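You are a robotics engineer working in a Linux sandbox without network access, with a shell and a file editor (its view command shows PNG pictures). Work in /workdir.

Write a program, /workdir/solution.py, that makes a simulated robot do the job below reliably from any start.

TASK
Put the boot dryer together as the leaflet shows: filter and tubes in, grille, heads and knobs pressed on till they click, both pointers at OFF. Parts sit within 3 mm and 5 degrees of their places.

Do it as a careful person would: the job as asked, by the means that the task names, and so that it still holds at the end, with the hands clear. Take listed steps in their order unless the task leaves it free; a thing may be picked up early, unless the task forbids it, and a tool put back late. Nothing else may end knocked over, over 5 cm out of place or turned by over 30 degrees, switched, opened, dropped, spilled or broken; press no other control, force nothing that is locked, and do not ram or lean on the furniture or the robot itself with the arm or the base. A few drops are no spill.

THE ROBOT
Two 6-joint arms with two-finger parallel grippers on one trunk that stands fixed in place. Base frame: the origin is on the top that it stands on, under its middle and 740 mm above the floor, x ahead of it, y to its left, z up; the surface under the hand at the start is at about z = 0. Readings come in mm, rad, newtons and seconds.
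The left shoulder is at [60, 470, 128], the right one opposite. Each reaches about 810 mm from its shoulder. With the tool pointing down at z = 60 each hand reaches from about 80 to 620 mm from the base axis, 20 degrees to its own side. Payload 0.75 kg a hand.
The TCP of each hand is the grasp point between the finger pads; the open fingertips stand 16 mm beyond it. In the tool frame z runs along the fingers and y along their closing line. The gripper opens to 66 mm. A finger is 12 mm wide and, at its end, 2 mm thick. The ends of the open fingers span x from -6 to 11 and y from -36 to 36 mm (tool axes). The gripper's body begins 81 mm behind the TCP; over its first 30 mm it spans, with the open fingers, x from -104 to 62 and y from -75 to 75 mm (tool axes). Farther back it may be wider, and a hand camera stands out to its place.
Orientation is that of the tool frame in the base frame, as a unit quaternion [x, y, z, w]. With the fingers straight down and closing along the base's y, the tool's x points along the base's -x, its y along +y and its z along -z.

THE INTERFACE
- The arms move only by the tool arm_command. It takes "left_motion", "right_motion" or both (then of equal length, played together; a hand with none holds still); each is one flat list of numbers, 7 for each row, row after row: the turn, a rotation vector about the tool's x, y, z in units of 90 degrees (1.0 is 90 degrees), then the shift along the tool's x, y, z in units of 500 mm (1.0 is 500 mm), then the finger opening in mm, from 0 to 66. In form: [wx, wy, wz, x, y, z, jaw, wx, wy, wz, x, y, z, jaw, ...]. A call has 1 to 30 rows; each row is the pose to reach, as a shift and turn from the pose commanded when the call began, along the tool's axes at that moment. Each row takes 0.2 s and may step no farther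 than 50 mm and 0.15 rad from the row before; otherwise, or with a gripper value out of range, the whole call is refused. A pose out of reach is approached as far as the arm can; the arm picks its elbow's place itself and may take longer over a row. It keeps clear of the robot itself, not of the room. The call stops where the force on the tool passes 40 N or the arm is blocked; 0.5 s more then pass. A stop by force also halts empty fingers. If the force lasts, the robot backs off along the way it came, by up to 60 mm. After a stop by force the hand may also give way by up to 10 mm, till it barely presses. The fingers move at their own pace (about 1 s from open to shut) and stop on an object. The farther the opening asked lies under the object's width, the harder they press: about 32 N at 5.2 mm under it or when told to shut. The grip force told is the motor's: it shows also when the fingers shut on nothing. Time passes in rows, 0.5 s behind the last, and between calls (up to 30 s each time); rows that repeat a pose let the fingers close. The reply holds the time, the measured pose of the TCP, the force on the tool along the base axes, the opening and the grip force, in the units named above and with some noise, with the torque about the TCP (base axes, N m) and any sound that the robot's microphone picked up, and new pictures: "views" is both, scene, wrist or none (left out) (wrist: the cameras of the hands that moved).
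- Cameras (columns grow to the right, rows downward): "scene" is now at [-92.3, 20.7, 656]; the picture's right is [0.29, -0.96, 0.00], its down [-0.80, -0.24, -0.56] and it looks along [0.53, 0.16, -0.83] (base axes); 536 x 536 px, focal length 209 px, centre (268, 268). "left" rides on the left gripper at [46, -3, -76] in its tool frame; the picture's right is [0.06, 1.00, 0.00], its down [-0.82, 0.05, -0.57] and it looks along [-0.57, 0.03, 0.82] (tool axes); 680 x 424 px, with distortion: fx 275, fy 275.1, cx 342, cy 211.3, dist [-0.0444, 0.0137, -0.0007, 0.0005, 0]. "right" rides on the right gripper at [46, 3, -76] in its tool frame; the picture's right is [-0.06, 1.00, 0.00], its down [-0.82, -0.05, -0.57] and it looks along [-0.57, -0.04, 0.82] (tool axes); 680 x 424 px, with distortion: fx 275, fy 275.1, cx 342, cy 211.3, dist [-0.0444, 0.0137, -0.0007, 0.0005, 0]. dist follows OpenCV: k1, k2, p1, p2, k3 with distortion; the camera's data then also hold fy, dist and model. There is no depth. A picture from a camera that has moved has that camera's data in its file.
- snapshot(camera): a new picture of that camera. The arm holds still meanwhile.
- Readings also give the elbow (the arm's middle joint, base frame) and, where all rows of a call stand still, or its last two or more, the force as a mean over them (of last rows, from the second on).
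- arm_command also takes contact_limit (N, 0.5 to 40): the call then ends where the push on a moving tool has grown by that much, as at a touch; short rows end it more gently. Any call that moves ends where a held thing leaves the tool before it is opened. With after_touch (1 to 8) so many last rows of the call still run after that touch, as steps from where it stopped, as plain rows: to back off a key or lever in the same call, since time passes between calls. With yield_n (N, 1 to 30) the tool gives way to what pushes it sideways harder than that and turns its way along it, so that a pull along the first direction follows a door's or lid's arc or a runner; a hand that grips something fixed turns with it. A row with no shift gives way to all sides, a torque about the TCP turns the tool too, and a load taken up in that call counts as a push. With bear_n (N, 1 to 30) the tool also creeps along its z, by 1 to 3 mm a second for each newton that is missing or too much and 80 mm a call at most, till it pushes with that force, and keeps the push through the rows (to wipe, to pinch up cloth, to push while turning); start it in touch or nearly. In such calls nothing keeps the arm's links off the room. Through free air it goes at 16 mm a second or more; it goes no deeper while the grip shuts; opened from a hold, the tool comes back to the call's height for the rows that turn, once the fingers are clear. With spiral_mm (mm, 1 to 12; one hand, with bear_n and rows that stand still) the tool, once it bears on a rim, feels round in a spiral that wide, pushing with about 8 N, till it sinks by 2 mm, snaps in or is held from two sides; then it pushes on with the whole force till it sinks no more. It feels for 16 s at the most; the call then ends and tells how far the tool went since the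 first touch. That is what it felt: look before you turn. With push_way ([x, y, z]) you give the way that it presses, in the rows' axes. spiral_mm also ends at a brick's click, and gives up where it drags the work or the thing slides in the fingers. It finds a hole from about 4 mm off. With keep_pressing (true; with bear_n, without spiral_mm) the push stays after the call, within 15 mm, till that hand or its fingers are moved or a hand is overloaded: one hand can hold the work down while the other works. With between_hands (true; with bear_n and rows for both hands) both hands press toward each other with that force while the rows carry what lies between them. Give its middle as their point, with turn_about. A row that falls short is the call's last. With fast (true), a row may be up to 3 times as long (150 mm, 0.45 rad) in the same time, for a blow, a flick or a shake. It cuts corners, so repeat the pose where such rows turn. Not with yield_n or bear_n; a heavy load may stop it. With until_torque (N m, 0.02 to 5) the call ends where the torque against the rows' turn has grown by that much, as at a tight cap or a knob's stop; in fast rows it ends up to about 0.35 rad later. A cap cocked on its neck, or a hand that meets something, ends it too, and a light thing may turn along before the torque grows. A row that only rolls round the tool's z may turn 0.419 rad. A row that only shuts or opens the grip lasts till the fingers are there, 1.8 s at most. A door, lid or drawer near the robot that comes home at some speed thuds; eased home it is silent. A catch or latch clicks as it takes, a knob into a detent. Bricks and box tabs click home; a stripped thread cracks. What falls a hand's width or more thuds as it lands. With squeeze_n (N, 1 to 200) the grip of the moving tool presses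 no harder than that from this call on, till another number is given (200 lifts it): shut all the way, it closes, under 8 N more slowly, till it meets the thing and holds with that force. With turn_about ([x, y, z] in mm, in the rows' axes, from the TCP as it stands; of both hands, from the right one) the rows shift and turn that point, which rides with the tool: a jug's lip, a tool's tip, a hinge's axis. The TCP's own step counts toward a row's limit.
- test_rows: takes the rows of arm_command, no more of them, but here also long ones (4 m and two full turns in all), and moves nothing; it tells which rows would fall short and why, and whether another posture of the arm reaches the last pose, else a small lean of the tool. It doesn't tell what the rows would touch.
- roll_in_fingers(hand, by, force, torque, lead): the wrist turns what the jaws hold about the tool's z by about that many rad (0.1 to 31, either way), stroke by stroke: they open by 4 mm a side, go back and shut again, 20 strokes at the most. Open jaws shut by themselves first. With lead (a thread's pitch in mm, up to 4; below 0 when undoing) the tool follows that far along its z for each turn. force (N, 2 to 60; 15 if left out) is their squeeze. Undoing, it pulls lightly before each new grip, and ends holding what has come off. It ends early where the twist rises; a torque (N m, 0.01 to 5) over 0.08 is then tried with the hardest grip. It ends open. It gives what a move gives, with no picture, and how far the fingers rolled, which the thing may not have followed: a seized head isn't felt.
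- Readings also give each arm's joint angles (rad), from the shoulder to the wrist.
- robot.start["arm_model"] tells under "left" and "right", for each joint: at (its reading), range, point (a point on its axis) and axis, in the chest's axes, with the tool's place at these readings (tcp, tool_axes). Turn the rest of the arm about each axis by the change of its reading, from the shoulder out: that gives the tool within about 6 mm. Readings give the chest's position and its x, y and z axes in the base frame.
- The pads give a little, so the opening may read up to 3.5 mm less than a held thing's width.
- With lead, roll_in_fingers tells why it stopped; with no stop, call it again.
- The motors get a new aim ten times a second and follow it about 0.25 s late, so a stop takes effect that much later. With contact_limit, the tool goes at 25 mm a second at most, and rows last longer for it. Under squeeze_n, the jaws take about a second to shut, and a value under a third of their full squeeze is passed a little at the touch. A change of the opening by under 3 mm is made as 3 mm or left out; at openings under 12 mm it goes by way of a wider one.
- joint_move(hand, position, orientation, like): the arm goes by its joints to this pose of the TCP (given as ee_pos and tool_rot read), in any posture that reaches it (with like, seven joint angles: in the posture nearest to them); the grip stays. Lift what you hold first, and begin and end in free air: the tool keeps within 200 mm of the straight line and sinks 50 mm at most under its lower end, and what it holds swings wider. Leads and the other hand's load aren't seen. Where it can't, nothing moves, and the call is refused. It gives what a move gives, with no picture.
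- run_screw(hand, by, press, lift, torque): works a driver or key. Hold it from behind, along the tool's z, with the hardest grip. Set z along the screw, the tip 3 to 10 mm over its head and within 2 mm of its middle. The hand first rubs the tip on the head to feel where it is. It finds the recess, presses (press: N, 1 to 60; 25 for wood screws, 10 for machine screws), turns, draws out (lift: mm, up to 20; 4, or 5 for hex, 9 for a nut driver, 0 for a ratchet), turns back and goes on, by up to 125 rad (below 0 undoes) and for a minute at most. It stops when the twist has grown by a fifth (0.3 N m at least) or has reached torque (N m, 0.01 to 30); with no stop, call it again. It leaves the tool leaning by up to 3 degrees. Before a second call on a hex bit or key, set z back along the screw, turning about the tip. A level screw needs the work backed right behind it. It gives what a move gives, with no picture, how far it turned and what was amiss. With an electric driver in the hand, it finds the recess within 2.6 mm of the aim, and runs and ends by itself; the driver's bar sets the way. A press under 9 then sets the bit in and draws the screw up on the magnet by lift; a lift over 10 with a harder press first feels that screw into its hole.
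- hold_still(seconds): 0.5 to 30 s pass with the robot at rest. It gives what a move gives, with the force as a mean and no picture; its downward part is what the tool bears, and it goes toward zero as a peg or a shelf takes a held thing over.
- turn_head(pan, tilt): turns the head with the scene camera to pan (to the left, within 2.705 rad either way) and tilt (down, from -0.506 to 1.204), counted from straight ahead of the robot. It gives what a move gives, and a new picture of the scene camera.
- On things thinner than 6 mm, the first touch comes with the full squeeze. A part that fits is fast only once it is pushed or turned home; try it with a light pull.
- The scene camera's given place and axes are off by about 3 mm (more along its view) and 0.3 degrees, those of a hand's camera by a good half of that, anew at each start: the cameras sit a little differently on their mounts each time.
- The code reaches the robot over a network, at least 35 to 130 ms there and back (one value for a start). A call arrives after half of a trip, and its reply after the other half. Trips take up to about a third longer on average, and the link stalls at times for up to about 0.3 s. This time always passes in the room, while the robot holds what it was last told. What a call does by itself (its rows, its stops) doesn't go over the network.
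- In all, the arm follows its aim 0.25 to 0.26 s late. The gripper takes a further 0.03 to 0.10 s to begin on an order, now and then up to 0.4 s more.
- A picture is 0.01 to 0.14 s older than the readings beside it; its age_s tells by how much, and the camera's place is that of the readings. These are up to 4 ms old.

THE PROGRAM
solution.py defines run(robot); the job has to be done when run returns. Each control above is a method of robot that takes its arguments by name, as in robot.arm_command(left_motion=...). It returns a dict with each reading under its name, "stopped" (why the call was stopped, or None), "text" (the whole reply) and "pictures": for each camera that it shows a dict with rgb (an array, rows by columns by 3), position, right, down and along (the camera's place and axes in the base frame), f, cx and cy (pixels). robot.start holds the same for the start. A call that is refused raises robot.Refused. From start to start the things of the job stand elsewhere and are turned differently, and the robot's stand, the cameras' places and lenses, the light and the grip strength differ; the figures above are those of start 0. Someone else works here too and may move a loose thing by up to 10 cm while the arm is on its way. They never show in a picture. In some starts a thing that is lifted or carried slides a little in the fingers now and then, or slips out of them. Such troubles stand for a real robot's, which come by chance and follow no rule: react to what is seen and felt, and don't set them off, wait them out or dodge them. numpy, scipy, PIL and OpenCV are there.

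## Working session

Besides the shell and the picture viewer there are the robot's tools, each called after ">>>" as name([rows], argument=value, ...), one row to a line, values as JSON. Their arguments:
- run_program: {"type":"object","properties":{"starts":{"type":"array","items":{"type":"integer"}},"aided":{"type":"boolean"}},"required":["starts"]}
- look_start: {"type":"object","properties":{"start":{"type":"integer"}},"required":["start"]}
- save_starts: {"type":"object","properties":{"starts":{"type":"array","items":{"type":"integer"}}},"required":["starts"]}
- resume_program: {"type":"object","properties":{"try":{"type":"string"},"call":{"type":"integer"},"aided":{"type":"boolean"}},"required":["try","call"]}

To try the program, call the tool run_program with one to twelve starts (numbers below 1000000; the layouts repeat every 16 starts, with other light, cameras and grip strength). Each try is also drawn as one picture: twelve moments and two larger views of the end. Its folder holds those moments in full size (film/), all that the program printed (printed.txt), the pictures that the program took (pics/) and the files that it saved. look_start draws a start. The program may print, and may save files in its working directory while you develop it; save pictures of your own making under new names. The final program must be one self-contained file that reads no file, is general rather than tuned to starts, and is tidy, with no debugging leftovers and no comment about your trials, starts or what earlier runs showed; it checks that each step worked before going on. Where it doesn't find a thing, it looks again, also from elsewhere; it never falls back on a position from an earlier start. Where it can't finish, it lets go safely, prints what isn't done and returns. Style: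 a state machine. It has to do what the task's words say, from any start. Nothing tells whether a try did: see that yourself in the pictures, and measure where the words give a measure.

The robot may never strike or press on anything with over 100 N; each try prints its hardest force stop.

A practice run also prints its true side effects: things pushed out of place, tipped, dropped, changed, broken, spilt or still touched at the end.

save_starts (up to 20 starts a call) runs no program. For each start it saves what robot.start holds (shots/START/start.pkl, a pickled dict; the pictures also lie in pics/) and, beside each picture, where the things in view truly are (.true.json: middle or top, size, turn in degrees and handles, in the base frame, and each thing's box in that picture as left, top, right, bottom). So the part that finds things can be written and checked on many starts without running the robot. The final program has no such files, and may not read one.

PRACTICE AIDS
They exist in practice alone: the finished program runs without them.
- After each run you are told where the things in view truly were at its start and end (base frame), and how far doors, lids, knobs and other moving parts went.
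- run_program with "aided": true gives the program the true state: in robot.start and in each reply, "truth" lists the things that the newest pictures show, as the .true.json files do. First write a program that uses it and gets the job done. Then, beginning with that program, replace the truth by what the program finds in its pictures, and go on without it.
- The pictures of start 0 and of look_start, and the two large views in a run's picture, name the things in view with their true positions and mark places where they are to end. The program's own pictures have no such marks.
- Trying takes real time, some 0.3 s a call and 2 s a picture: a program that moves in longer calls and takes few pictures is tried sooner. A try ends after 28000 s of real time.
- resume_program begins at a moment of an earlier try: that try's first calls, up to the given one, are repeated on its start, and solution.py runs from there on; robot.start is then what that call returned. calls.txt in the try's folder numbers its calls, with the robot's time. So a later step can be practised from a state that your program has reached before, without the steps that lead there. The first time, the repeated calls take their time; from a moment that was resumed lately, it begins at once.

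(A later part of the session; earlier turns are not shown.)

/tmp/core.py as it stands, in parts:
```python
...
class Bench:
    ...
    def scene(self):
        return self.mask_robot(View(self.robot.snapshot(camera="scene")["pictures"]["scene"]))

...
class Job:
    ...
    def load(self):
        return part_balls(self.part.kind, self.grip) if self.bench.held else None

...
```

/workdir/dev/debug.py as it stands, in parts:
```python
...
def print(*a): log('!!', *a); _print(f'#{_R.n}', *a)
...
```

>>> run_program(starts=[569,570,571,572,573,574,575,576,577,578,579,580])

```text
start 569: the program ran to its end; ended at 878 s after 595 calls; force stops 0; side effects: none; picture: runs/080_start569/film.png
truly, at the start (base frame, mm): dryer base middle [427.0, 27.0, 44.0], turned -98.0 degrees; air filter middle [194.0, 76.0, 11.0], turned 176.0 degrees; boot tube middle [364.0, 387.0, 83.0], turned -152.0 degrees; boot tube middle [416.0, 240.0, 83.0], turned -72.0 degrees; glove tube middle [253.0, 294.0, 55.0], turned -70.0 degrees; glove tube middle [348.0, 282.0, 55.0], turned -71.0 degrees; filter grille middle [155.0, -18.0, 14.0], turned -79.0 degrees; heat knob middle [265.0, -21.0, 11.0], turned 128.0 degrees; timer knob middle [205.0, -139.0, 11.0], turned 139.0 degrees; boot head middle [142.0, 148.0, 25.0], turned -170.0 degrees; boot head middle [168.0, 289.0, 25.0], turned 115.0 degrees; glove head middle [70.0, -222.0, 23.0], turned -59.0 degrees; glove head middle [273.0, 70.0, 23.0], turned -12.0 degrees; leaflet middle [662.0, 65.0, 133.0], turned -92.0 degrees
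truly, at the end (base frame, mm): dryer base middle [427.0, 27.0, 44.0], turned -98.0 degrees; air filter middle [392.0, 33.0, 77.0], turned -162.0 degrees; boot tube middle [463.0, -38.0, 149.0], turned -71.0 degrees; boot tube middle [480.0, 80.0, 149.0], turned -72.0 degrees; glove tube middle [414.0, -96.0, 121.0], turned 152.0 degrees; glove tube middle [450.0, 150.0, 121.0], turned -112.0 degrees; filter grille middle [391.0, 33.0, 80.0], turned -42.0 degrees; heat knob middle [391.0, 101.0, 77.0], turned -99.0 degrees; timer knob middle [371.0, -33.0, 77.0], turned -98.0 degrees; boot head middle [463.0, -38.0, 240.0], turned 125.0 degrees; boot head middle [480.0, 80.0, 240.0], turned 28.0 degrees; glove head middle [414.0, -96.0, 183.0], turned -37.0 degrees; glove head middle [450.0, 149.0, 184.0], turned -2.0 degrees
The boot dryer is put together.

start 570: the program ran to its end; ended at 886 s after 586 calls; force stops 0; side effects: none; picture: runs/080_start570/film.png
truly, at the start (base frame, mm): dryer base middle [361.0, 88.0, 44.0], turned -91.0 degrees; air filter middle [44.0, 193.0, 11.0], turned 8.0 degrees; boot tube middle [287.0, 490.0, 83.0], turned 126.0 degrees; boot tube middle [431.0, 310.0, 83.0], turned 124.0 degrees; glove tube middle [333.0, 415.0, 55.0], turned -91.0 degrees; glove tube middle [206.0, 264.0, 55.0], turned -89.0 degrees; filter grille middle [195.0, 85.0, 14.0], turned -93.0 degrees; heat knob middle [185.0, -43.0, 11.0], turned -52.0 degrees; timer knob middle [277.0, -158.0, 11.0], turned -28.0 degrees; boot head middle [107.0, 108.0, 25.0], turned -142.0 degrees; boot head middle [214.0, 357.0, 25.0], turned 176.0 degrees; glove head middle [245.0, -269.0, 23.0], turned -48.0 degrees; glove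 head middle [117.0, -21.0, 23.0], turned -156.0 degrees; leaflet middle [587.0, 140.0, 133.0], turned -92.0 degrees
truly, at the end (base frame, mm): dryer base middle [361.0, 88.0, 44.0], turned -91.0 degrees; air filter middle [326.0, 89.0, 77.0], turned 48.0 degrees; boot tube middle [408.0, 146.0, 149.0], turned 81.0 degrees; boot tube middle [405.0, 27.0, 149.0], turned 118.0 degrees; glove tube middle [363.0, -36.0, 121.0], turned 136.0 degrees; glove tube middle [369.0, 212.0, 121.0], turned -65.0 degrees; filter grille middle [325.0, 89.0, 80.0], turned -100.0 degrees; heat knob middle [317.0, 157.0, 77.0], turned -90.0 degrees; timer knob middle [314.0, 21.0, 77.0], turned -91.0 degrees; boot head middle [408.0, 146.0, 240.0], turned -101.0 degrees; boot head middle [406.0, 27.0, 240.0], turned -94.0 degrees; glove head middle [363.0, -36.0, 183.0], turned -164.0 degrees; glove head middle [369.0, 212.0, 183.0], turned -116.0 degrees
The boot dryer is put together.

start 571: the program ran to its end; ended at 994 s after 652 calls; force stops 0; side effects: none; picture: runs/080_start571/film.png
truly, at the start (base frame, mm): dryer base middle [435.0, 41.0, 44.0], turned -100.0 degrees; air filter middle [257.0, 196.0, 11.0], turned -16.0 degrees; boot tube middle [486.0, 402.0, 83.0], turned -114.0 degrees; boot tube middle [397.0, 272.0, 83.0], turned -14.0 degrees; glove tube middle [332.0, 343.0, 55.0], turned -9.0 degrees; glove tube middle [268.0, 310.0, 55.0], turned -44.0 degrees; filter grille middle [264.0, 108.0, 14.0], turned -76.0 degrees; heat knob middle [272.0, -133.0, 11.0], turned -27.0 degrees; timer knob middle [171.0, -140.0, 11.0], turned 95.0 degrees; boot head middle [164.0, 160.0, 25.0], turned -172.0 degrees; boot head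 middle [88.0, 272.0, 25.0], turned -77.0 degrees; glove head middle [127.0, -63.0, 23.0], turned -115.0 degrees; glove head middle [197.0, -31.0, 23.0], turned -84.0 degrees; leaflet middle [669.0, 61.0, 133.0], turned -89.0 degrees
truly, at the end (base frame, mm): dryer base middle [435.0, 41.0, 44.0], turned -100.0 degrees; boot tube middle [469.0, -25.0, 149.0], turned 140.0 degrees; boot tube middle [489.0, 92.0, 149.0], turned -19.0 degrees; glove tube middle [418.0, -82.0, 121.0], turned 50.0 degrees; glove tube middle [460.0, 162.0, 121.0], turned -60.0 degrees; filter grille middle [399.0, 47.0, 80.0], turned -58.0 degrees; heat knob middle [401.0, 116.0, 77.0], turned -101.0 degrees; timer knob middle [378.0, -18.0, 77.0], turned -100.0 degrees; boot head middle [469.0, -25.0, 240.0], turned 168.0 degrees; boot head middle [489.0, 92.0, 240.0], turned -141.0 degrees; glove head middle [418.0, -82.0, 183.0], turned -178.0 degrees; glove head middle [460.0, 162.0, 183.0], turned -15.0 degrees
take: the filter grille isn't where it was
The boot dryer is put together.

start 572: the program ran to its end; ended at 837 s after 587 calls; force stops 0; side effects: none; picture: runs/080_start572/film.png
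truly, at the start (base frame, mm): dryer base middle [403.0, 96.0, 44.0], turned -95.0 degrees; air filter middle [240.0, 314.0, 11.0], turned -125.0 degrees; boot tube middle [353.0, 488.0, 83.0], turned 89.0 degrees; boot tube middle [363.0, 372.0, 83.0], turned 179.0 degrees; glove tube middle [249.0, 434.0, 55.0], turned 59.0 degrees; glove tube middle [395.0, 303.0, 55.0], turned -60.0 degrees; filter grille middle [221.0, 23.0, 14.0], turned -174.0 degrees; heat knob middle [254.0, -57.0, 11.0], turned -79.0 degrees; timer knob middle [201.0, -166.0, 11.0], turned -8.0 degrees; boot head middle [159.0, 192.0, 25.0], turned -106.0 degrees; boot head middle [165.0, 367.0, 25.0], turned 157.0 degrees; glove head middle [291.0, -165.0, 23.0], turned -143.0 degrees; glove head middle [118.0, -1.0, 23.0], turned 138.0 degrees; leaflet middle [626.0, 99.0, 133.0], turned -91.0 degrees
truly, at the end (base frame, mm): dryer base middle [403.0, 96.0, 44.0], turned -95.0 degrees; boot tube middle [453.0, 152.0, 149.0], turned 54.0 degrees; boot tube middle [443.0, 33.0, 149.0], turned 156.0 degrees; glove tube middle [419.0, 220.0, 121.0], turned -46.0 degrees; glove tube middle [398.0, -27.0, 121.0], turned 42.0 degrees; filter grille middle [367.0, 99.0, 80.0], turned -149.0 degrees; heat knob middle [363.0, 168.0, 77.0], turned -93.0 degrees; timer knob middle [351.0, 32.0, 77.0], turned -96.0 degrees; boot head middle [453.0, 152.0, 240.0], turned -33.0 degrees; boot head middle [443.0, 33.0, 240.0], turned -83.0 degrees; glove head middle [398.0, -27.0, 183.0], turned -179.0 degrees; glove head middle [419.0, 220.0, 183.0], turned -173.0 degrees
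The boot dryer is put together.

start 573: the program ran to its end; ended at 991 s after 601 calls; force stops 0; side effects: none; picture: runs/080_start573/film.png
truly, at the start (base frame, mm): dryer base middle [431.0, 14.0, 44.0], turned -89.0 degrees; air filter middle [199.0, 273.0, 11.0], turned -50.0 degrees; boot tube middle [429.0, 462.0, 83.0], turned -173.0 degrees; boot tube middle [422.0, 335.0, 83.0], turned -27.0 degrees; glove tube middle [291.0, 298.0, 55.0], turned -25.0 degrees; glove tube middle [455.0, 231.0, 55.0], turned -130.0 degrees; filter grille middle [181.0, 90.0, 14.0], turned -15.0 degrees; heat knob middle [216.0, -137.0, 11.0], turned 64.0 degrees; timer knob middle [285.0, -102.0, 11.0], turned -114.0 degrees; boot head middle [283.0, 102.0, 25.0], turned 77.0 degrees; boot head middle [221.0, 374.0, 25.0], turned -83.0 degrees; glove head middle [227.0, -246.0, 23.0], turned -126.0 degrees; glove head middle [285.0, -19.0, 23.0], turned -126.0 degrees; leaflet middle [664.0, -4.0, 133.0], turned -90.0 degrees
truly, at the end (base frame, mm): dryer base middle [431.0, 14.0, 44.0], turned -89.0 degrees; air filter middle [396.0, 14.0, 77.0], turned -109.0 degrees; boot tube middle [475.0, 75.0, 149.0], turned 150.0 degrees; boot tube middle [478.0, -45.0, 149.0], turned 51.0 degrees; glove tube middle [439.0, -109.0, 121.0], turned -156.0 degrees; glove tube middle [434.0, 139.0, 121.0], turned 128.0 degrees; filter grille middle [395.0, 14.0, 80.0], turned 4.0 degrees; heat knob middle [384.0, 81.0, 77.0], turned -88.0 degrees; timer knob middle [387.0, -55.0, 77.0], turned -89.0 degrees; boot head middle [478.0, -45.0, 240.0], turned 73.0 degrees; boot head middle [475.0, 75.0, 240.0], turned 151.0 degrees; glove head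 middle [439.0, -109.0, 183.0], turned -131.0 degrees; glove head middle [433.0, 139.0, 183.0], turned -142.0 degrees
approach: the filter grille isn't where it was
The boot dryer is put together.

start 574: the program ran to its end; ended at 1102 s after 670 calls; force stops 0; side effects: none; picture: runs/080_start574/film.png
truly, at the start (base frame, mm): dryer base middle [400.0, 113.0, 44.0], turned -91.0 degrees; air filter middle [146.0, 269.0, 11.0], turned -97.0 degrees; boot tube middle [339.0, 413.0, 83.0], turned 56.0 degrees; boot tube middle [449.0, 338.0, 83.0], turned 1.0 degrees; glove tube middle [271.0, 383.0, 55.0], turned 73.0 degrees; glove tube middle [227.0, 198.0, 55.0], turned 58.0 degrees; filter grille middle [256.0, 80.0, 14.0], turned 88.0 degrees; heat knob middle [98.0, -40.0, 11.0], turned 77.0 degrees; timer knob middle [165.0, -117.0, 11.0], turned -167.0 degrees; boot head middle [78.0, 184.0, 25.0], turned -8.0 degrees; boot head middle [35.0, 273.0, 25.0], turned -93.0 degrees; glove head middle [214.0, -53.0, 23.0], turned 14.0 degrees; glove head middle [124.0, 84.0, 23.0], turned -157.0 degrees
truly, at the end (base frame, mm): dryer base middle [400.0, 113.0, 44.0], turned -91.0 degrees; boot tube middle [444.0, 52.0, 149.0], turned 34.0 degrees; boot tube middle [446.0, 172.0, 149.0], turned -5.0 degrees; glove tube middle [408.0, 236.0, 121.0], turned 2.0 degrees; glove tube middle [402.0, -11.0, 121.0], turned 68.0 degrees; filter grille middle [364.0, 114.0, 80.0], turned 57.0 degrees; heat knob middle [355.0, 182.0, 77.0], turned -91.0 degrees; timer knob middle [353.0, 46.0, 77.0], turned -91.0 degrees; boot head middle [444.0, 52.0, 240.0], turned 151.0 degrees; boot head middle [446.0, 172.0, 240.0], turned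 80.0 degrees; glove head middle [408.0, 236.0, 183.0], turned 53.0 degrees; glove head middle [402.0, -11.0, 183.0], turned 172.0 degrees
take: the heat knob isn't where it was
The boot dryer is put together.

start 575: the program ran to its end; ended at 1019 s after 629 calls; force stops 0; side effects: none; picture: runs/080_start575/film.png
truly, at the start (base frame, mm): dryer base middle [412.0, 18.0, 44.0], turned -90.0 degrees; air filter middle [317.0, 239.0, 11.0], turned -54.0 degrees; boot tube middle [469.0, 414.0, 83.0], turned -72.0 degrees; boot tube middle [470.0, 285.0, 83.0], turned 84.0 degrees; glove tube middle [310.0, 327.0, 55.0], turned 49.0 degrees; glove tube middle [408.0, 250.0, 55.0], turned -84.0 degrees; filter grille middle [261.0, 33.0, 14.0], turned -78.0 degrees; heat knob middle [122.0, 28.0, 11.0], turned 43.0 degrees; timer knob middle [187.0, -72.0, 11.0], turned 17.0 degrees; boot head middle [201.0, 144.0, 25.0], turned -74.0 degrees; boot head middle [73.0, 276.0, 25.0], turned -114.0 degrees; glove head middle [79.0, -169.0, 23.0], turned 164.0 degrees; glove head middle [263.0, -63.0, 23.0], turned -139.0 degrees; leaflet middle [652.0, 142.0, 133.0], turned -87.0 degrees
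truly, at the end (base frame, mm): dryer base middle [412.0, 18.0, 44.0], turned -90.0 degrees; air filter middle [375.0, 18.0, 77.0], turned 168.0 degrees; boot tube middle [457.0, -42.0, 149.0], turned -164.0 degrees; boot tube middle [457.0, 77.0, 149.0], turned 61.0 degrees; glove tube middle [416.0, -106.0, 121.0], turned -88.0 degrees; glove tube middle [417.0, 142.0, 121.0], turned -121.0 degrees; filter grille middle [376.0, 18.0, 80.0], turned -85.0 degrees; heat knob middle [366.0, 86.0, 77.0], turned -89.0 degrees; timer knob middle [366.0, -50.0, 77.0], turned -91.0 degrees; boot head middle [457.0, -42.0, 240.0], turned -127.0 degrees; boot head middle [457.0, 77.0, 240.0], turned 36.0 degrees; glove head middle [416.0, -106.0, 183.0], turned 120.0 degrees; glove head middle [417.0, 141.0, 183.0], turned -157.0 degrees
The boot dryer is put together.

start 576: the program ran to its end; ended at 870 s after 595 calls; force stops 0; side effects: none; picture: runs/080_start576/film.png
truly, at the start (base frame, mm): dryer base middle [438.0, 13.0, 44.0], turned -92.0 degrees; air filter middle [209.0, 228.0, 11.0], turned 125.0 degrees; boot tube middle [352.0, 393.0, 83.0], turned 51.0 degrees; boot tube middle [412.0, 269.0, 83.0], turned 98.0 degrees; glove tube middle [326.0, 319.0, 55.0], turned -92.0 degrees; glove tube middle [293.0, 238.0, 55.0], turned -90.0 degrees; filter grille middle [257.0, -7.0, 14.0], turned -120.0 degrees; heat knob middle [304.0, -85.0, 11.0], turned 12.0 degrees; timer knob middle [272.0, -186.0, 11.0], turned -135.0 degrees; boot head middle [211.0, 138.0, 25.0], turned -123.0 degrees; boot head middle [271.0, 396.0, 25.0], turned 120.0 degrees; glove head middle [86.0, -184.0, 23.0], turned 52.0 degrees; glove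 head middle [125.0, -52.0, 23.0], turned 101.0 degrees; leaflet middle [655.0, 50.0, 133.0], turned -92.0 degrees
truly, at the end (base frame, mm): dryer base middle [438.0, 13.0, 44.0], turned -92.0 degrees; air filter middle [402.0, 14.0, 77.0], turned 84.0 degrees; boot tube middle [485.0, 71.0, 149.0], turned 16.0 degrees; boot tube middle [480.0, -49.0, 149.0], turned -165.0 degrees; glove tube middle [447.0, 136.0, 121.0], turned -166.0 degrees; glove tube middle [438.0, -111.0, 121.0], turned 136.0 degrees; filter grille middle [402.0, 14.0, 80.0], turned -104.0 degrees; heat knob middle [395.0, 83.0, 77.0], turned -93.0 degrees; timer knob middle [389.0, -53.0, 77.0], turned -91.0 degrees; boot head middle [480.0, -49.0, 240.0], turned -143.0 degrees; boot head middle [485.0, 71.0, 240.0], turned -164.0 degrees; glove head middle [438.0, -111.0, 183.0], turned 8.0 degrees; glove head middle [447.0, 136.0, 183.0], turned 145.0 degrees
The boot dryer is put together.

start 577: the program ran to its end; ended at 995 s after 625 calls; force stops 0; side effects: none; picture: runs/080_start577/film.png
truly, at the start (base frame, mm): dryer base middle [260.0, 55.0, 44.0], turned -135.0 degrees; air filter middle [266.0, 369.0, 11.0], turned -117.0 degrees; boot tube middle [366.0, 536.0, 83.0], turned 61.0 degrees; boot tube middle [461.0, 244.0, 83.0], turned 43.0 degrees; glove tube middle [417.0, 341.0, 55.0], turned 66.0 degrees; glove tube middle [365.0, 308.0, 55.0], turned -159.0 degrees; filter grille middle [114.0, 152.0, 14.0], turned -44.0 degrees; heat knob middle [-31.0, 212.0, 11.0], turned -61.0 degrees; timer knob middle [-78.0, 147.0, 11.0], turned -2.0 degrees; boot head middle [185.0, 308.0, 25.0], turned -52.0 degrees; boot head middle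 [246.0, 496.0, 25.0], turned -4.0 degrees; glove head middle [-59.0, -147.0, 23.0], turned 107.0 degrees; glove head middle [51.0, 252.0, 23.0], turned 26.0 degrees; leaflet middle [531.0, -461.0, 133.0], turned 45.0 degrees
truly, at the end (base frame, mm): dryer base middle [260.0, 55.0, 44.0], turned -135.0 degrees; air filter middle [235.0, 81.0, 78.0], turned -72.0 degrees; boot tube middle [335.0, 66.0, 149.0], turned -1.0 degrees; boot tube middle [250.0, -19.0, 149.0], turned 3.0 degrees; glove tube middle [176.0, -36.0, 121.0], turned 15.0 degrees; glove tube middle [352.0, 139.0, 121.0], turned 148.0 degrees; filter grille middle [235.0, 81.0, 80.0], turned -23.0 degrees; heat knob middle [276.0, 136.0, 77.0], turned -137.0 degrees; timer knob middle [180.0, 40.0, 77.0], turned -135.0 degrees; boot head middle [250.0, -19.0, 240.0], turned 173.0 degrees; boot head middle [335.0, 66.0, 240.0], turned 173.0 degrees; glove head middle [176.0, -36.0, 184.0], turned 44.0 degrees; glove head middle [352.0, 139.0, 183.0], turned -51.0 degrees; leaflet middle [531.0, -461.0, 133.0], turned 45.0 degrees
The boot dryer is put together.

start 578: the program ran to its end; ended at 843 s after 561 calls; force stops 0; side effects: none; picture: runs/080_start578/film.png
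truly, at the start (base frame, mm): dryer base middle [441.0, 57.0, 44.0], turned -86.0 degrees; air filter middle [182.0, 279.0, 11.0], turned 13.0 degrees; boot tube middle [374.0, 430.0, 83.0], turned -67.0 degrees; boot tube middle [498.0, 292.0, 83.0], turned -99.0 degrees; glove tube middle [363.0, 337.0, 55.0], turned -31.0 degrees; glove tube middle [412.0, 275.0, 55.0], turned -64.0 degrees; filter grille middle [123.0, 61.0, 14.0], turned 107.0 degrees; heat knob middle [287.0, -127.0, 11.0], turned 146.0 degrees; timer knob middle [143.0, -41.0, 11.0], turned 176.0 degrees; boot head middle [287.0, 102.0, 25.0], turned -26.0 degrees; boot head middle [249.0, 402.0, 25.0], turned 57.0 degrees; glove head middle [261.0, -199.0, 23.0], turned 70.0 degrees; glove head middle [246.0, 25.0, 23.0], turned 88.0 degrees; leaflet middle [670.0, 43.0, 133.0], turned -89.0 degrees
truly, at the end (base frame, mm): dryer base middle [441.0, 57.0, 44.0], turned -86.0 degrees; boot tube middle [482.0, 120.0, 149.0], turned -105.0 degrees; boot tube middle [489.0, 1.0, 149.0], turned -82.0 degrees; glove tube middle [454.0, -66.0, 121.0], turned -151.0 degrees; glove tube middle [437.0, 182.0, 121.0], turned -71.0 degrees; filter grille middle [405.0, 55.0, 80.0], turned 141.0 degrees; heat knob middle [390.0, 122.0, 77.0], turned -87.0 degrees; timer knob middle [400.0, -14.0, 77.0], turned -87.0 degrees; boot head middle [490.0, 1.0, 240.0], turned -6.0 degrees; boot head middle [482.0, 120.0, 240.0], turned -67.0 degrees; glove head middle [454.0, -66.0, 183.0], turned 103.0 degrees; glove head middle [438.0, 181.0, 184.0], turned 134.0 degrees
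The boot dryer is put together.

start 579: the program ran to its end; ended at 850 s after 584 calls; force stops 0; side effects: none; picture: runs/080_start579/film.png
truly, at the start (base frame, mm): dryer base middle [409.0, 42.0, 44.0], turned -90.0 degrees; air filter middle [273.0, 184.0, 11.0], turned 108.0 degrees; boot tube middle [197.0, 471.0, 83.0], turned -168.0 degrees; boot tube middle [403.0, 245.0, 83.0], turned -102.0 degrees; glove tube middle [293.0, 434.0, 55.0], turned 82.0 degrees; glove tube middle [366.0, 322.0, 55.0], turned -41.0 degrees; filter grille middle [257.0, 58.0, 14.0], turned 30.0 degrees; heat knob middle [254.0, -43.0, 11.0], turned -75.0 degrees; timer knob middle [202.0, -159.0, 11.0], turned -122.0 degrees; boot head middle [155.0, 211.0, 25.0], turned -72.0 degrees; boot head middle [254.0, 303.0, 25.0], turned -47.0 degrees; glove head middle [172.0, -240.0, 23.0], turned -52.0 degrees; glove head middle [160.0, 13.0, 23.0], turned -77.0 degrees; leaflet middle [641.0, 123.0, 133.0], turned -96.0 degrees
truly, at the end (base frame, mm): dryer base middle [409.0, 42.0, 44.0], turned -90.0 degrees; air filter middle [372.0, 42.0, 78.0], turned 76.0 degrees; boot tube middle [454.0, 103.0, 149.0], turned -102.0 degrees; boot tube middle [454.0, -17.0, 149.0], turned -64.0 degrees; glove tube middle [413.0, 167.0, 121.0], turned -112.0 degrees; glove tube middle [415.0, -82.0, 121.0], turned 35.0 degrees; filter grille middle [373.0, 42.0, 80.0], turned 26.0 degrees; heat knob middle [362.0, 110.0, 77.0], turned -88.0 degrees; timer knob middle [363.0, -26.0, 77.0], turned -89.0 degrees; boot head middle [454.0, -17.0, 240.0], turned -101.0 degrees; boot head middle [453.0, 103.0, 240.0], turned -160.0 degrees; glove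 head middle [415.0, -82.0, 183.0], turned 53.0 degrees; glove head middle [413.0, 166.0, 184.0], turned -48.0 degrees
The boot dryer is put together.

start 580: the program ran to its end; ended at 1315 s after 775 calls; force stops 0; side effects: none; picture: runs/080_start580/film.png
truly, at the start (base frame, mm): dryer base middle [432.0, 11.0, 44.0], turned -84.0 degrees; air filter middle [133.0, 246.0, 11.0], turned 25.0 degrees; boot tube middle [294.0, 461.0, 83.0], turned 109.0 degrees; boot tube middle [522.0, 313.0, 83.0], turned 80.0 degrees; glove tube middle [364.0, 336.0, 55.0], turned 16.0 degrees; glove tube middle [287.0, 258.0, 55.0], turned -5.0 degrees; filter grille middle [180.0, 57.0, 14.0], turned -147.0 degrees; heat knob middle [230.0, -156.0, 11.0], turned -29.0 degrees; timer knob middle [230.0, -260.0, 11.0], turned 176.0 degrees; boot head middle [279.0, 168.0, 25.0], turned -91.0 degrees; boot head middle [217.0, 318.0, 25.0], turned 156.0 degrees; glove head middle [49.0, -157.0, 23.0], turned -119.0 degrees; glove head middle [227.0, -31.0, 23.0], turned 169.0 degrees; leaflet middle [658.0, -47.0, 133.0], turned -89.0 degrees
truly, at the end (base frame, mm): dryer base middle [432.0, 11.0, 44.0], turned -84.0 degrees; air filter middle [396.0, 6.0, 77.0], turned -35.0 degrees; boot tube middle [482.0, -44.0, 149.0], turned 3.0 degrees; boot tube middle [471.0, 75.0, 149.0], turned 55.0 degrees; glove tube middle [449.0, -112.0, 121.0], turned 156.0 degrees; glove tube middle [425.0, 134.0, 121.0], turned 5.0 degrees; filter grille middle [396.0, 7.0, 80.0], turned -155.0 degrees; heat knob middle [379.0, 74.0, 77.0], turned -85.0 degrees; timer knob middle [393.0, -62.0, 77.0], turned -85.0 degrees; boot head middle [482.0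, -44.0, 240.0], turned -93.0 degrees; boot head middle [471.0, 75.0, 240.0], turned 49.0 degrees; glove head middle [449.0, -112.0, 183.0], turned 73.0 degrees; glove head middle [425.0, 134.0, 184.0], turned -167.0 degrees
carry: the part slipped out of the fingers
verify: the glove tube doesn't sit in its place
approach: the glove head isn't where it was
The boot dryer is put together.
```

View /workdir/runs/080_start580/film.png

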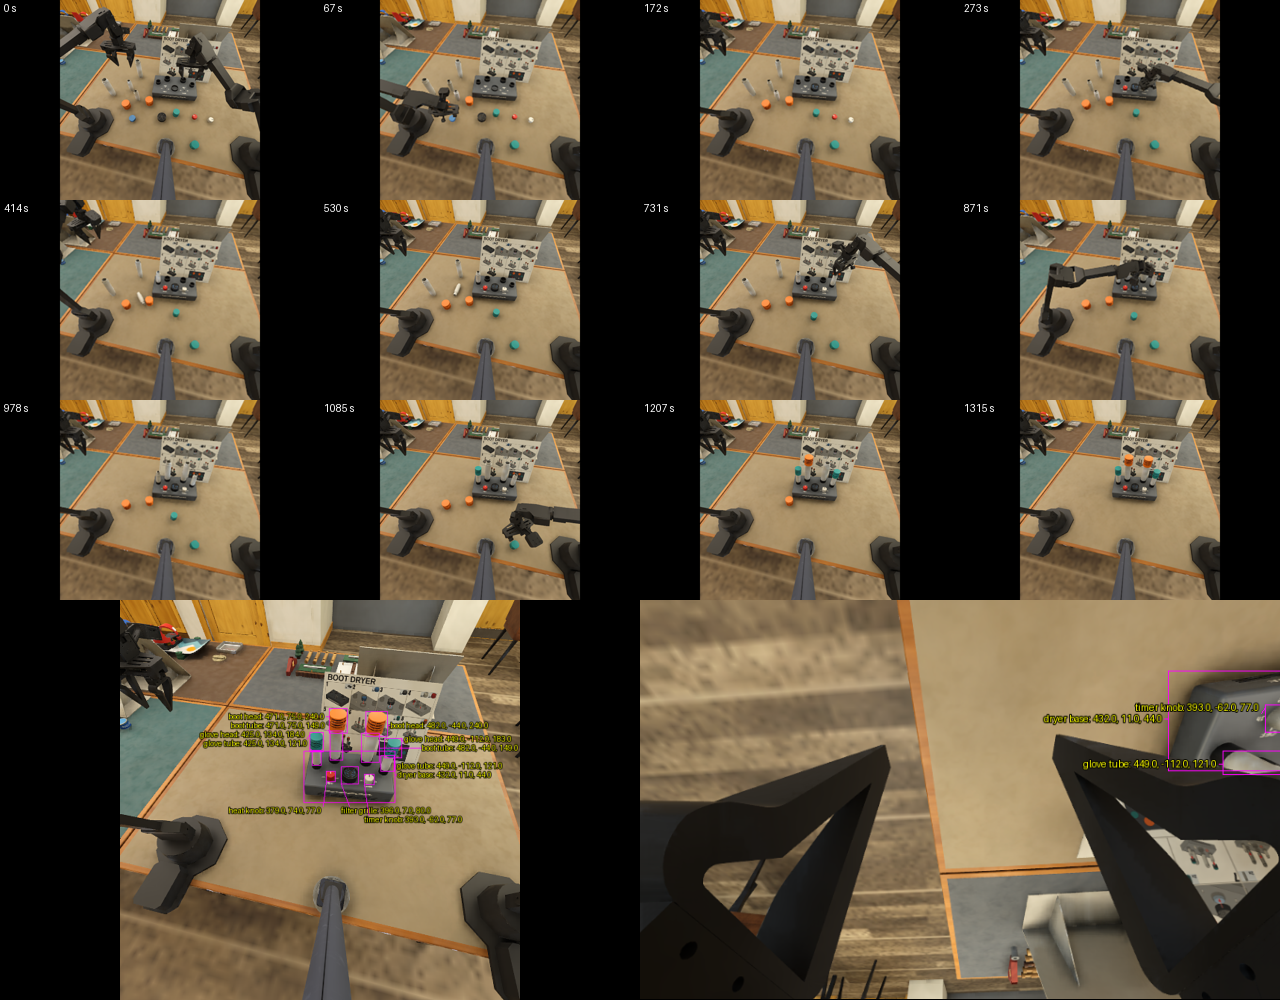

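```bash
cd /workdir && ls runs/080_start580 runs/080_start580/film | head -50; cat runs/080_start580/printed.txt; grep -n -i -E "slip|thud|stopp" runs/080_start5*/calls.txt | cut -c1-200 | head -20; head -c 600 runs/080_start580/calls.txt; for s in runs/080_start5*; do echo $s $(grep -c -i "click" $s/calls.txt); done
```

```text
runs/080_start580:
calls.txt
film
film.png
pics
printed.txt
solution.py

runs/080_start580/film:
00_0s.png
01_67s.png
02_172s.png
03_273s.png
04_414s.png
05_530s.png
06_731s.png
07_871s.png
08_978s.png
09_1085s.png
10_1207s.png
11_1315s.png
carry: the part slipped out of the fingers
verify: the glove tube doesn't sit in its place
approach: the glove head isn't where it was
The boot dryer is put together.
1 5.4 s arm_command
2 12.0 s arm_command
3 13.2 s arm_command
4 13.2 s snapshot
5 26.1 s arm_command
6 26.2 s snapshot
7 29.8 s arm_command
8 29.9 s snapshot
9 34.4 s arm_command
10 34.5 s snapshot
11 40.9 s arm_command
12 41.0 s snapshot
13 46.8 s arm_command
14 46.9 s snapshot
15 50.1 s arm_command
16 50.2 s snapshot
17 54.4 s arm_command
18 54.5 s snapshot
19 60.8 s arm_command
20 60.9 s snapshot
21 66.7 s arm_command
22 66.7 s snapshot
23 67.0 s snapshot
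24 68.2 s arm_command
25 68.3 s snapshot
26 69.4 s arm_command
27 70.6 s arm_command
28 71.6 s arm_command
29 72.8 s arm_command
30 74.2 runs/080_start569 0
runs/080_start570 0
runs/080_start571 0
runs/080_start572 0
runs/080_start573 0
runs/080_start574 0
runs/080_start575 0
runs/080_start576 0
runs/080_start577 0
runs/080_start578 0
runs/080_start579 0
runs/080_start580 0
```

```bash
cd /workdir && cat > /tmp/chk.py <<'EOF'
import glob, json, numpy as np, cv2
dry = {571:(435,41,-100),572:(403,96,-95),574:(400,113,-91),578:(441,57,-86)}
rows=[]
for s,(x,y,a) in dry.items():
    a=np.radians(a); seat=np.array([x+36*np.sin(a), y-36*np.cos(a), 80])
    tiles=[]
    for f in sorted(glob.glob(f'runs/080_start{s}/pics/*scene.png')):
        tiles.append(f)
    out=[]
    for f in tiles[1:8]+tiles[-1:]:
        j=json.load(open(f[:-4]+'.json')); im=cv2.imread(f)
        d=seat-np.array(j['position']); z=d@np.array(j['along'])
        u=j['cx']+j['f']*(d@np.array(j['right']))/z; v=j['cy']+j['f']*(d@np.array(j['down']))/z
        c=im[int(v)-50:int(v)+30,int(u)-40:int(u)+40]
        c=cv2.resize(c,(160,160),interpolation=cv2.INTER_CUBIC)
        cv2.putText(c,f'{s} '+f.split('/')[-1][:3],(2,12),0,0.45,(0,255,255),1)
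        out.append(c)
    rows.append(np.hstack(out))
cv2.imwrite('/tmp/filters.png',np.vstack(rows))
EOF
python3 /tmp/chk.py; ls runs/080_start571/pics | head -8
cat > /tmp/m.py <<'EOF'
import numpy as np
T={569:((427,27,-98),[(392,33),(463,-38),(480,80),(414,-96),(450,150),(391,33),(391,101),(371,-33),(450,149)],(-99,-98)),
570:((361,88,-91),[(326,89),(408,146),(405,27),(363,-36),(369,212),(325,89),(317,157),(314,21),(406,27)],(-90,-91)),
571:((435,41,-100),[(469,-25),(489,92),(418,-82),(460,162),(399,47),(401,116),(378,-18)],(-101,-100)),
572:((403,96,-95),[(453,152),(443,33),(419,220),(398,-27),(367,99),(363,168),(351,32)],(-93,-96)),
573:((431,14,-89),[(396,14),(475,75),(478,-45),(439,-109),(434,139),(395,14),(384,81),(387,-55),(433,139)],(-88,-89)),
574:((400,113,-91),[(444,52),(446,172),(408,236),(402,-11),(364,114),(355,182),(353,46)],(-91,-91)),
575:((412,18,-90),[(375,18),(457,-42),(457,77),(416,-106),(417,142),(376,18),(366,86),(366,-50),(417,141)],(-89,-91)),
576:((438,13,-92),[(402,14),(485,71),(480,-49),(447,136),(438,-111),(395,83),(389,-53)],(-93,-91)),
577:((260,55,-135),[(235,81),(335,66),(250,-19),(176,-36),(352,139),(276,136),(180,40)],(-137,-135)),
578:((441,57,-86),[(482,120),(489,1),(454,-66),(437,182),(405,55),(390,122),(400,-14),(490,1),(438,181)],(-87,-87)),
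579:((409,42,-90),[(372,42),(454,103),(454,-17),(413,167),(415,-82),(373,42),(362,110),(363,-26),(453,103),(413,166)],(-88,-89)),
580:((432,11,-84),[(396,6),(482,-44),(471,75),(449,-112),(425,134),(396,7),(379,74),(393,-62)],(-85,-85))}
seats=np.array([(0,-36),(60,45),(-60,45),(124,5),(-124,5),(68,-46),(-68,-46)])
for s,((x,y,a),P,k) in T.items():
    r=np.radians(a);R=np.array([[np.cos(r),-np.sin(r)],[np.sin(r),np.cos(r)]])
    L=(np.array(P)-(x,y))@R
    print(s, round(np.linalg.norm(L[:,None]-seats,axis=2).min(1).max(),1), [v-a for v in k])
EOF
python3 /tmp/m.py; grep -n -E "124|\b68\b" src/b_shapes.py | head
```

```text
000_left.json
000_left.png
000_right.json
000_right.png
000_scene.json
000_scene.png
006_scene.json
006_scene.png
569 1.4 [-1, 0]
570 1.5 [1, 0]
571 1.5 [-1, 0]
572 1.3 [2, -1]
573 1.3 [1, 0]
574 1.2 [0, 0]
575 1.0 [1, -1]
576 1.0 [-1, 1]
577 0.9 [-2, 0]
578 1.3 [-1, -1]
579 1.4 [2, 1]
580 1.3 [-1, -1]
111:                  (50, 68), bore=9, tube=True)
125:    COLLARS = ((-60, 43, 22.5, 18.5, 88), (60, 43, 22.5, 18.5, 88), (-124, 3, 18, 14, 88), (124, 3, 18, 14, 88),
127:    SHAFTS = [(-68, -48, 3, 66, 81), (68, -48, 3, 66, 81)]
```

View /tmp/filters.png

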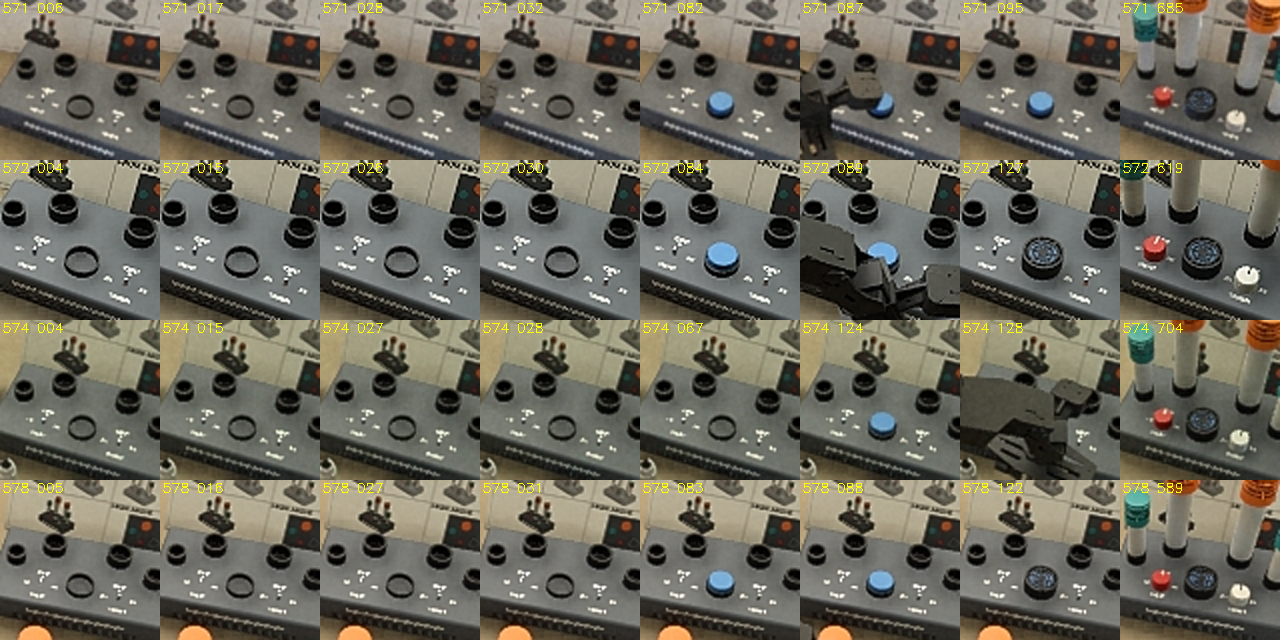

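```bash
cd /workdir && cmp solution.py runs/080_start580/solution.py && cmp solution.py /tmp/final_v6.py && python3 dev/lint.py && wc -l solution.py
```

```text
[]
2266 solution.py
```

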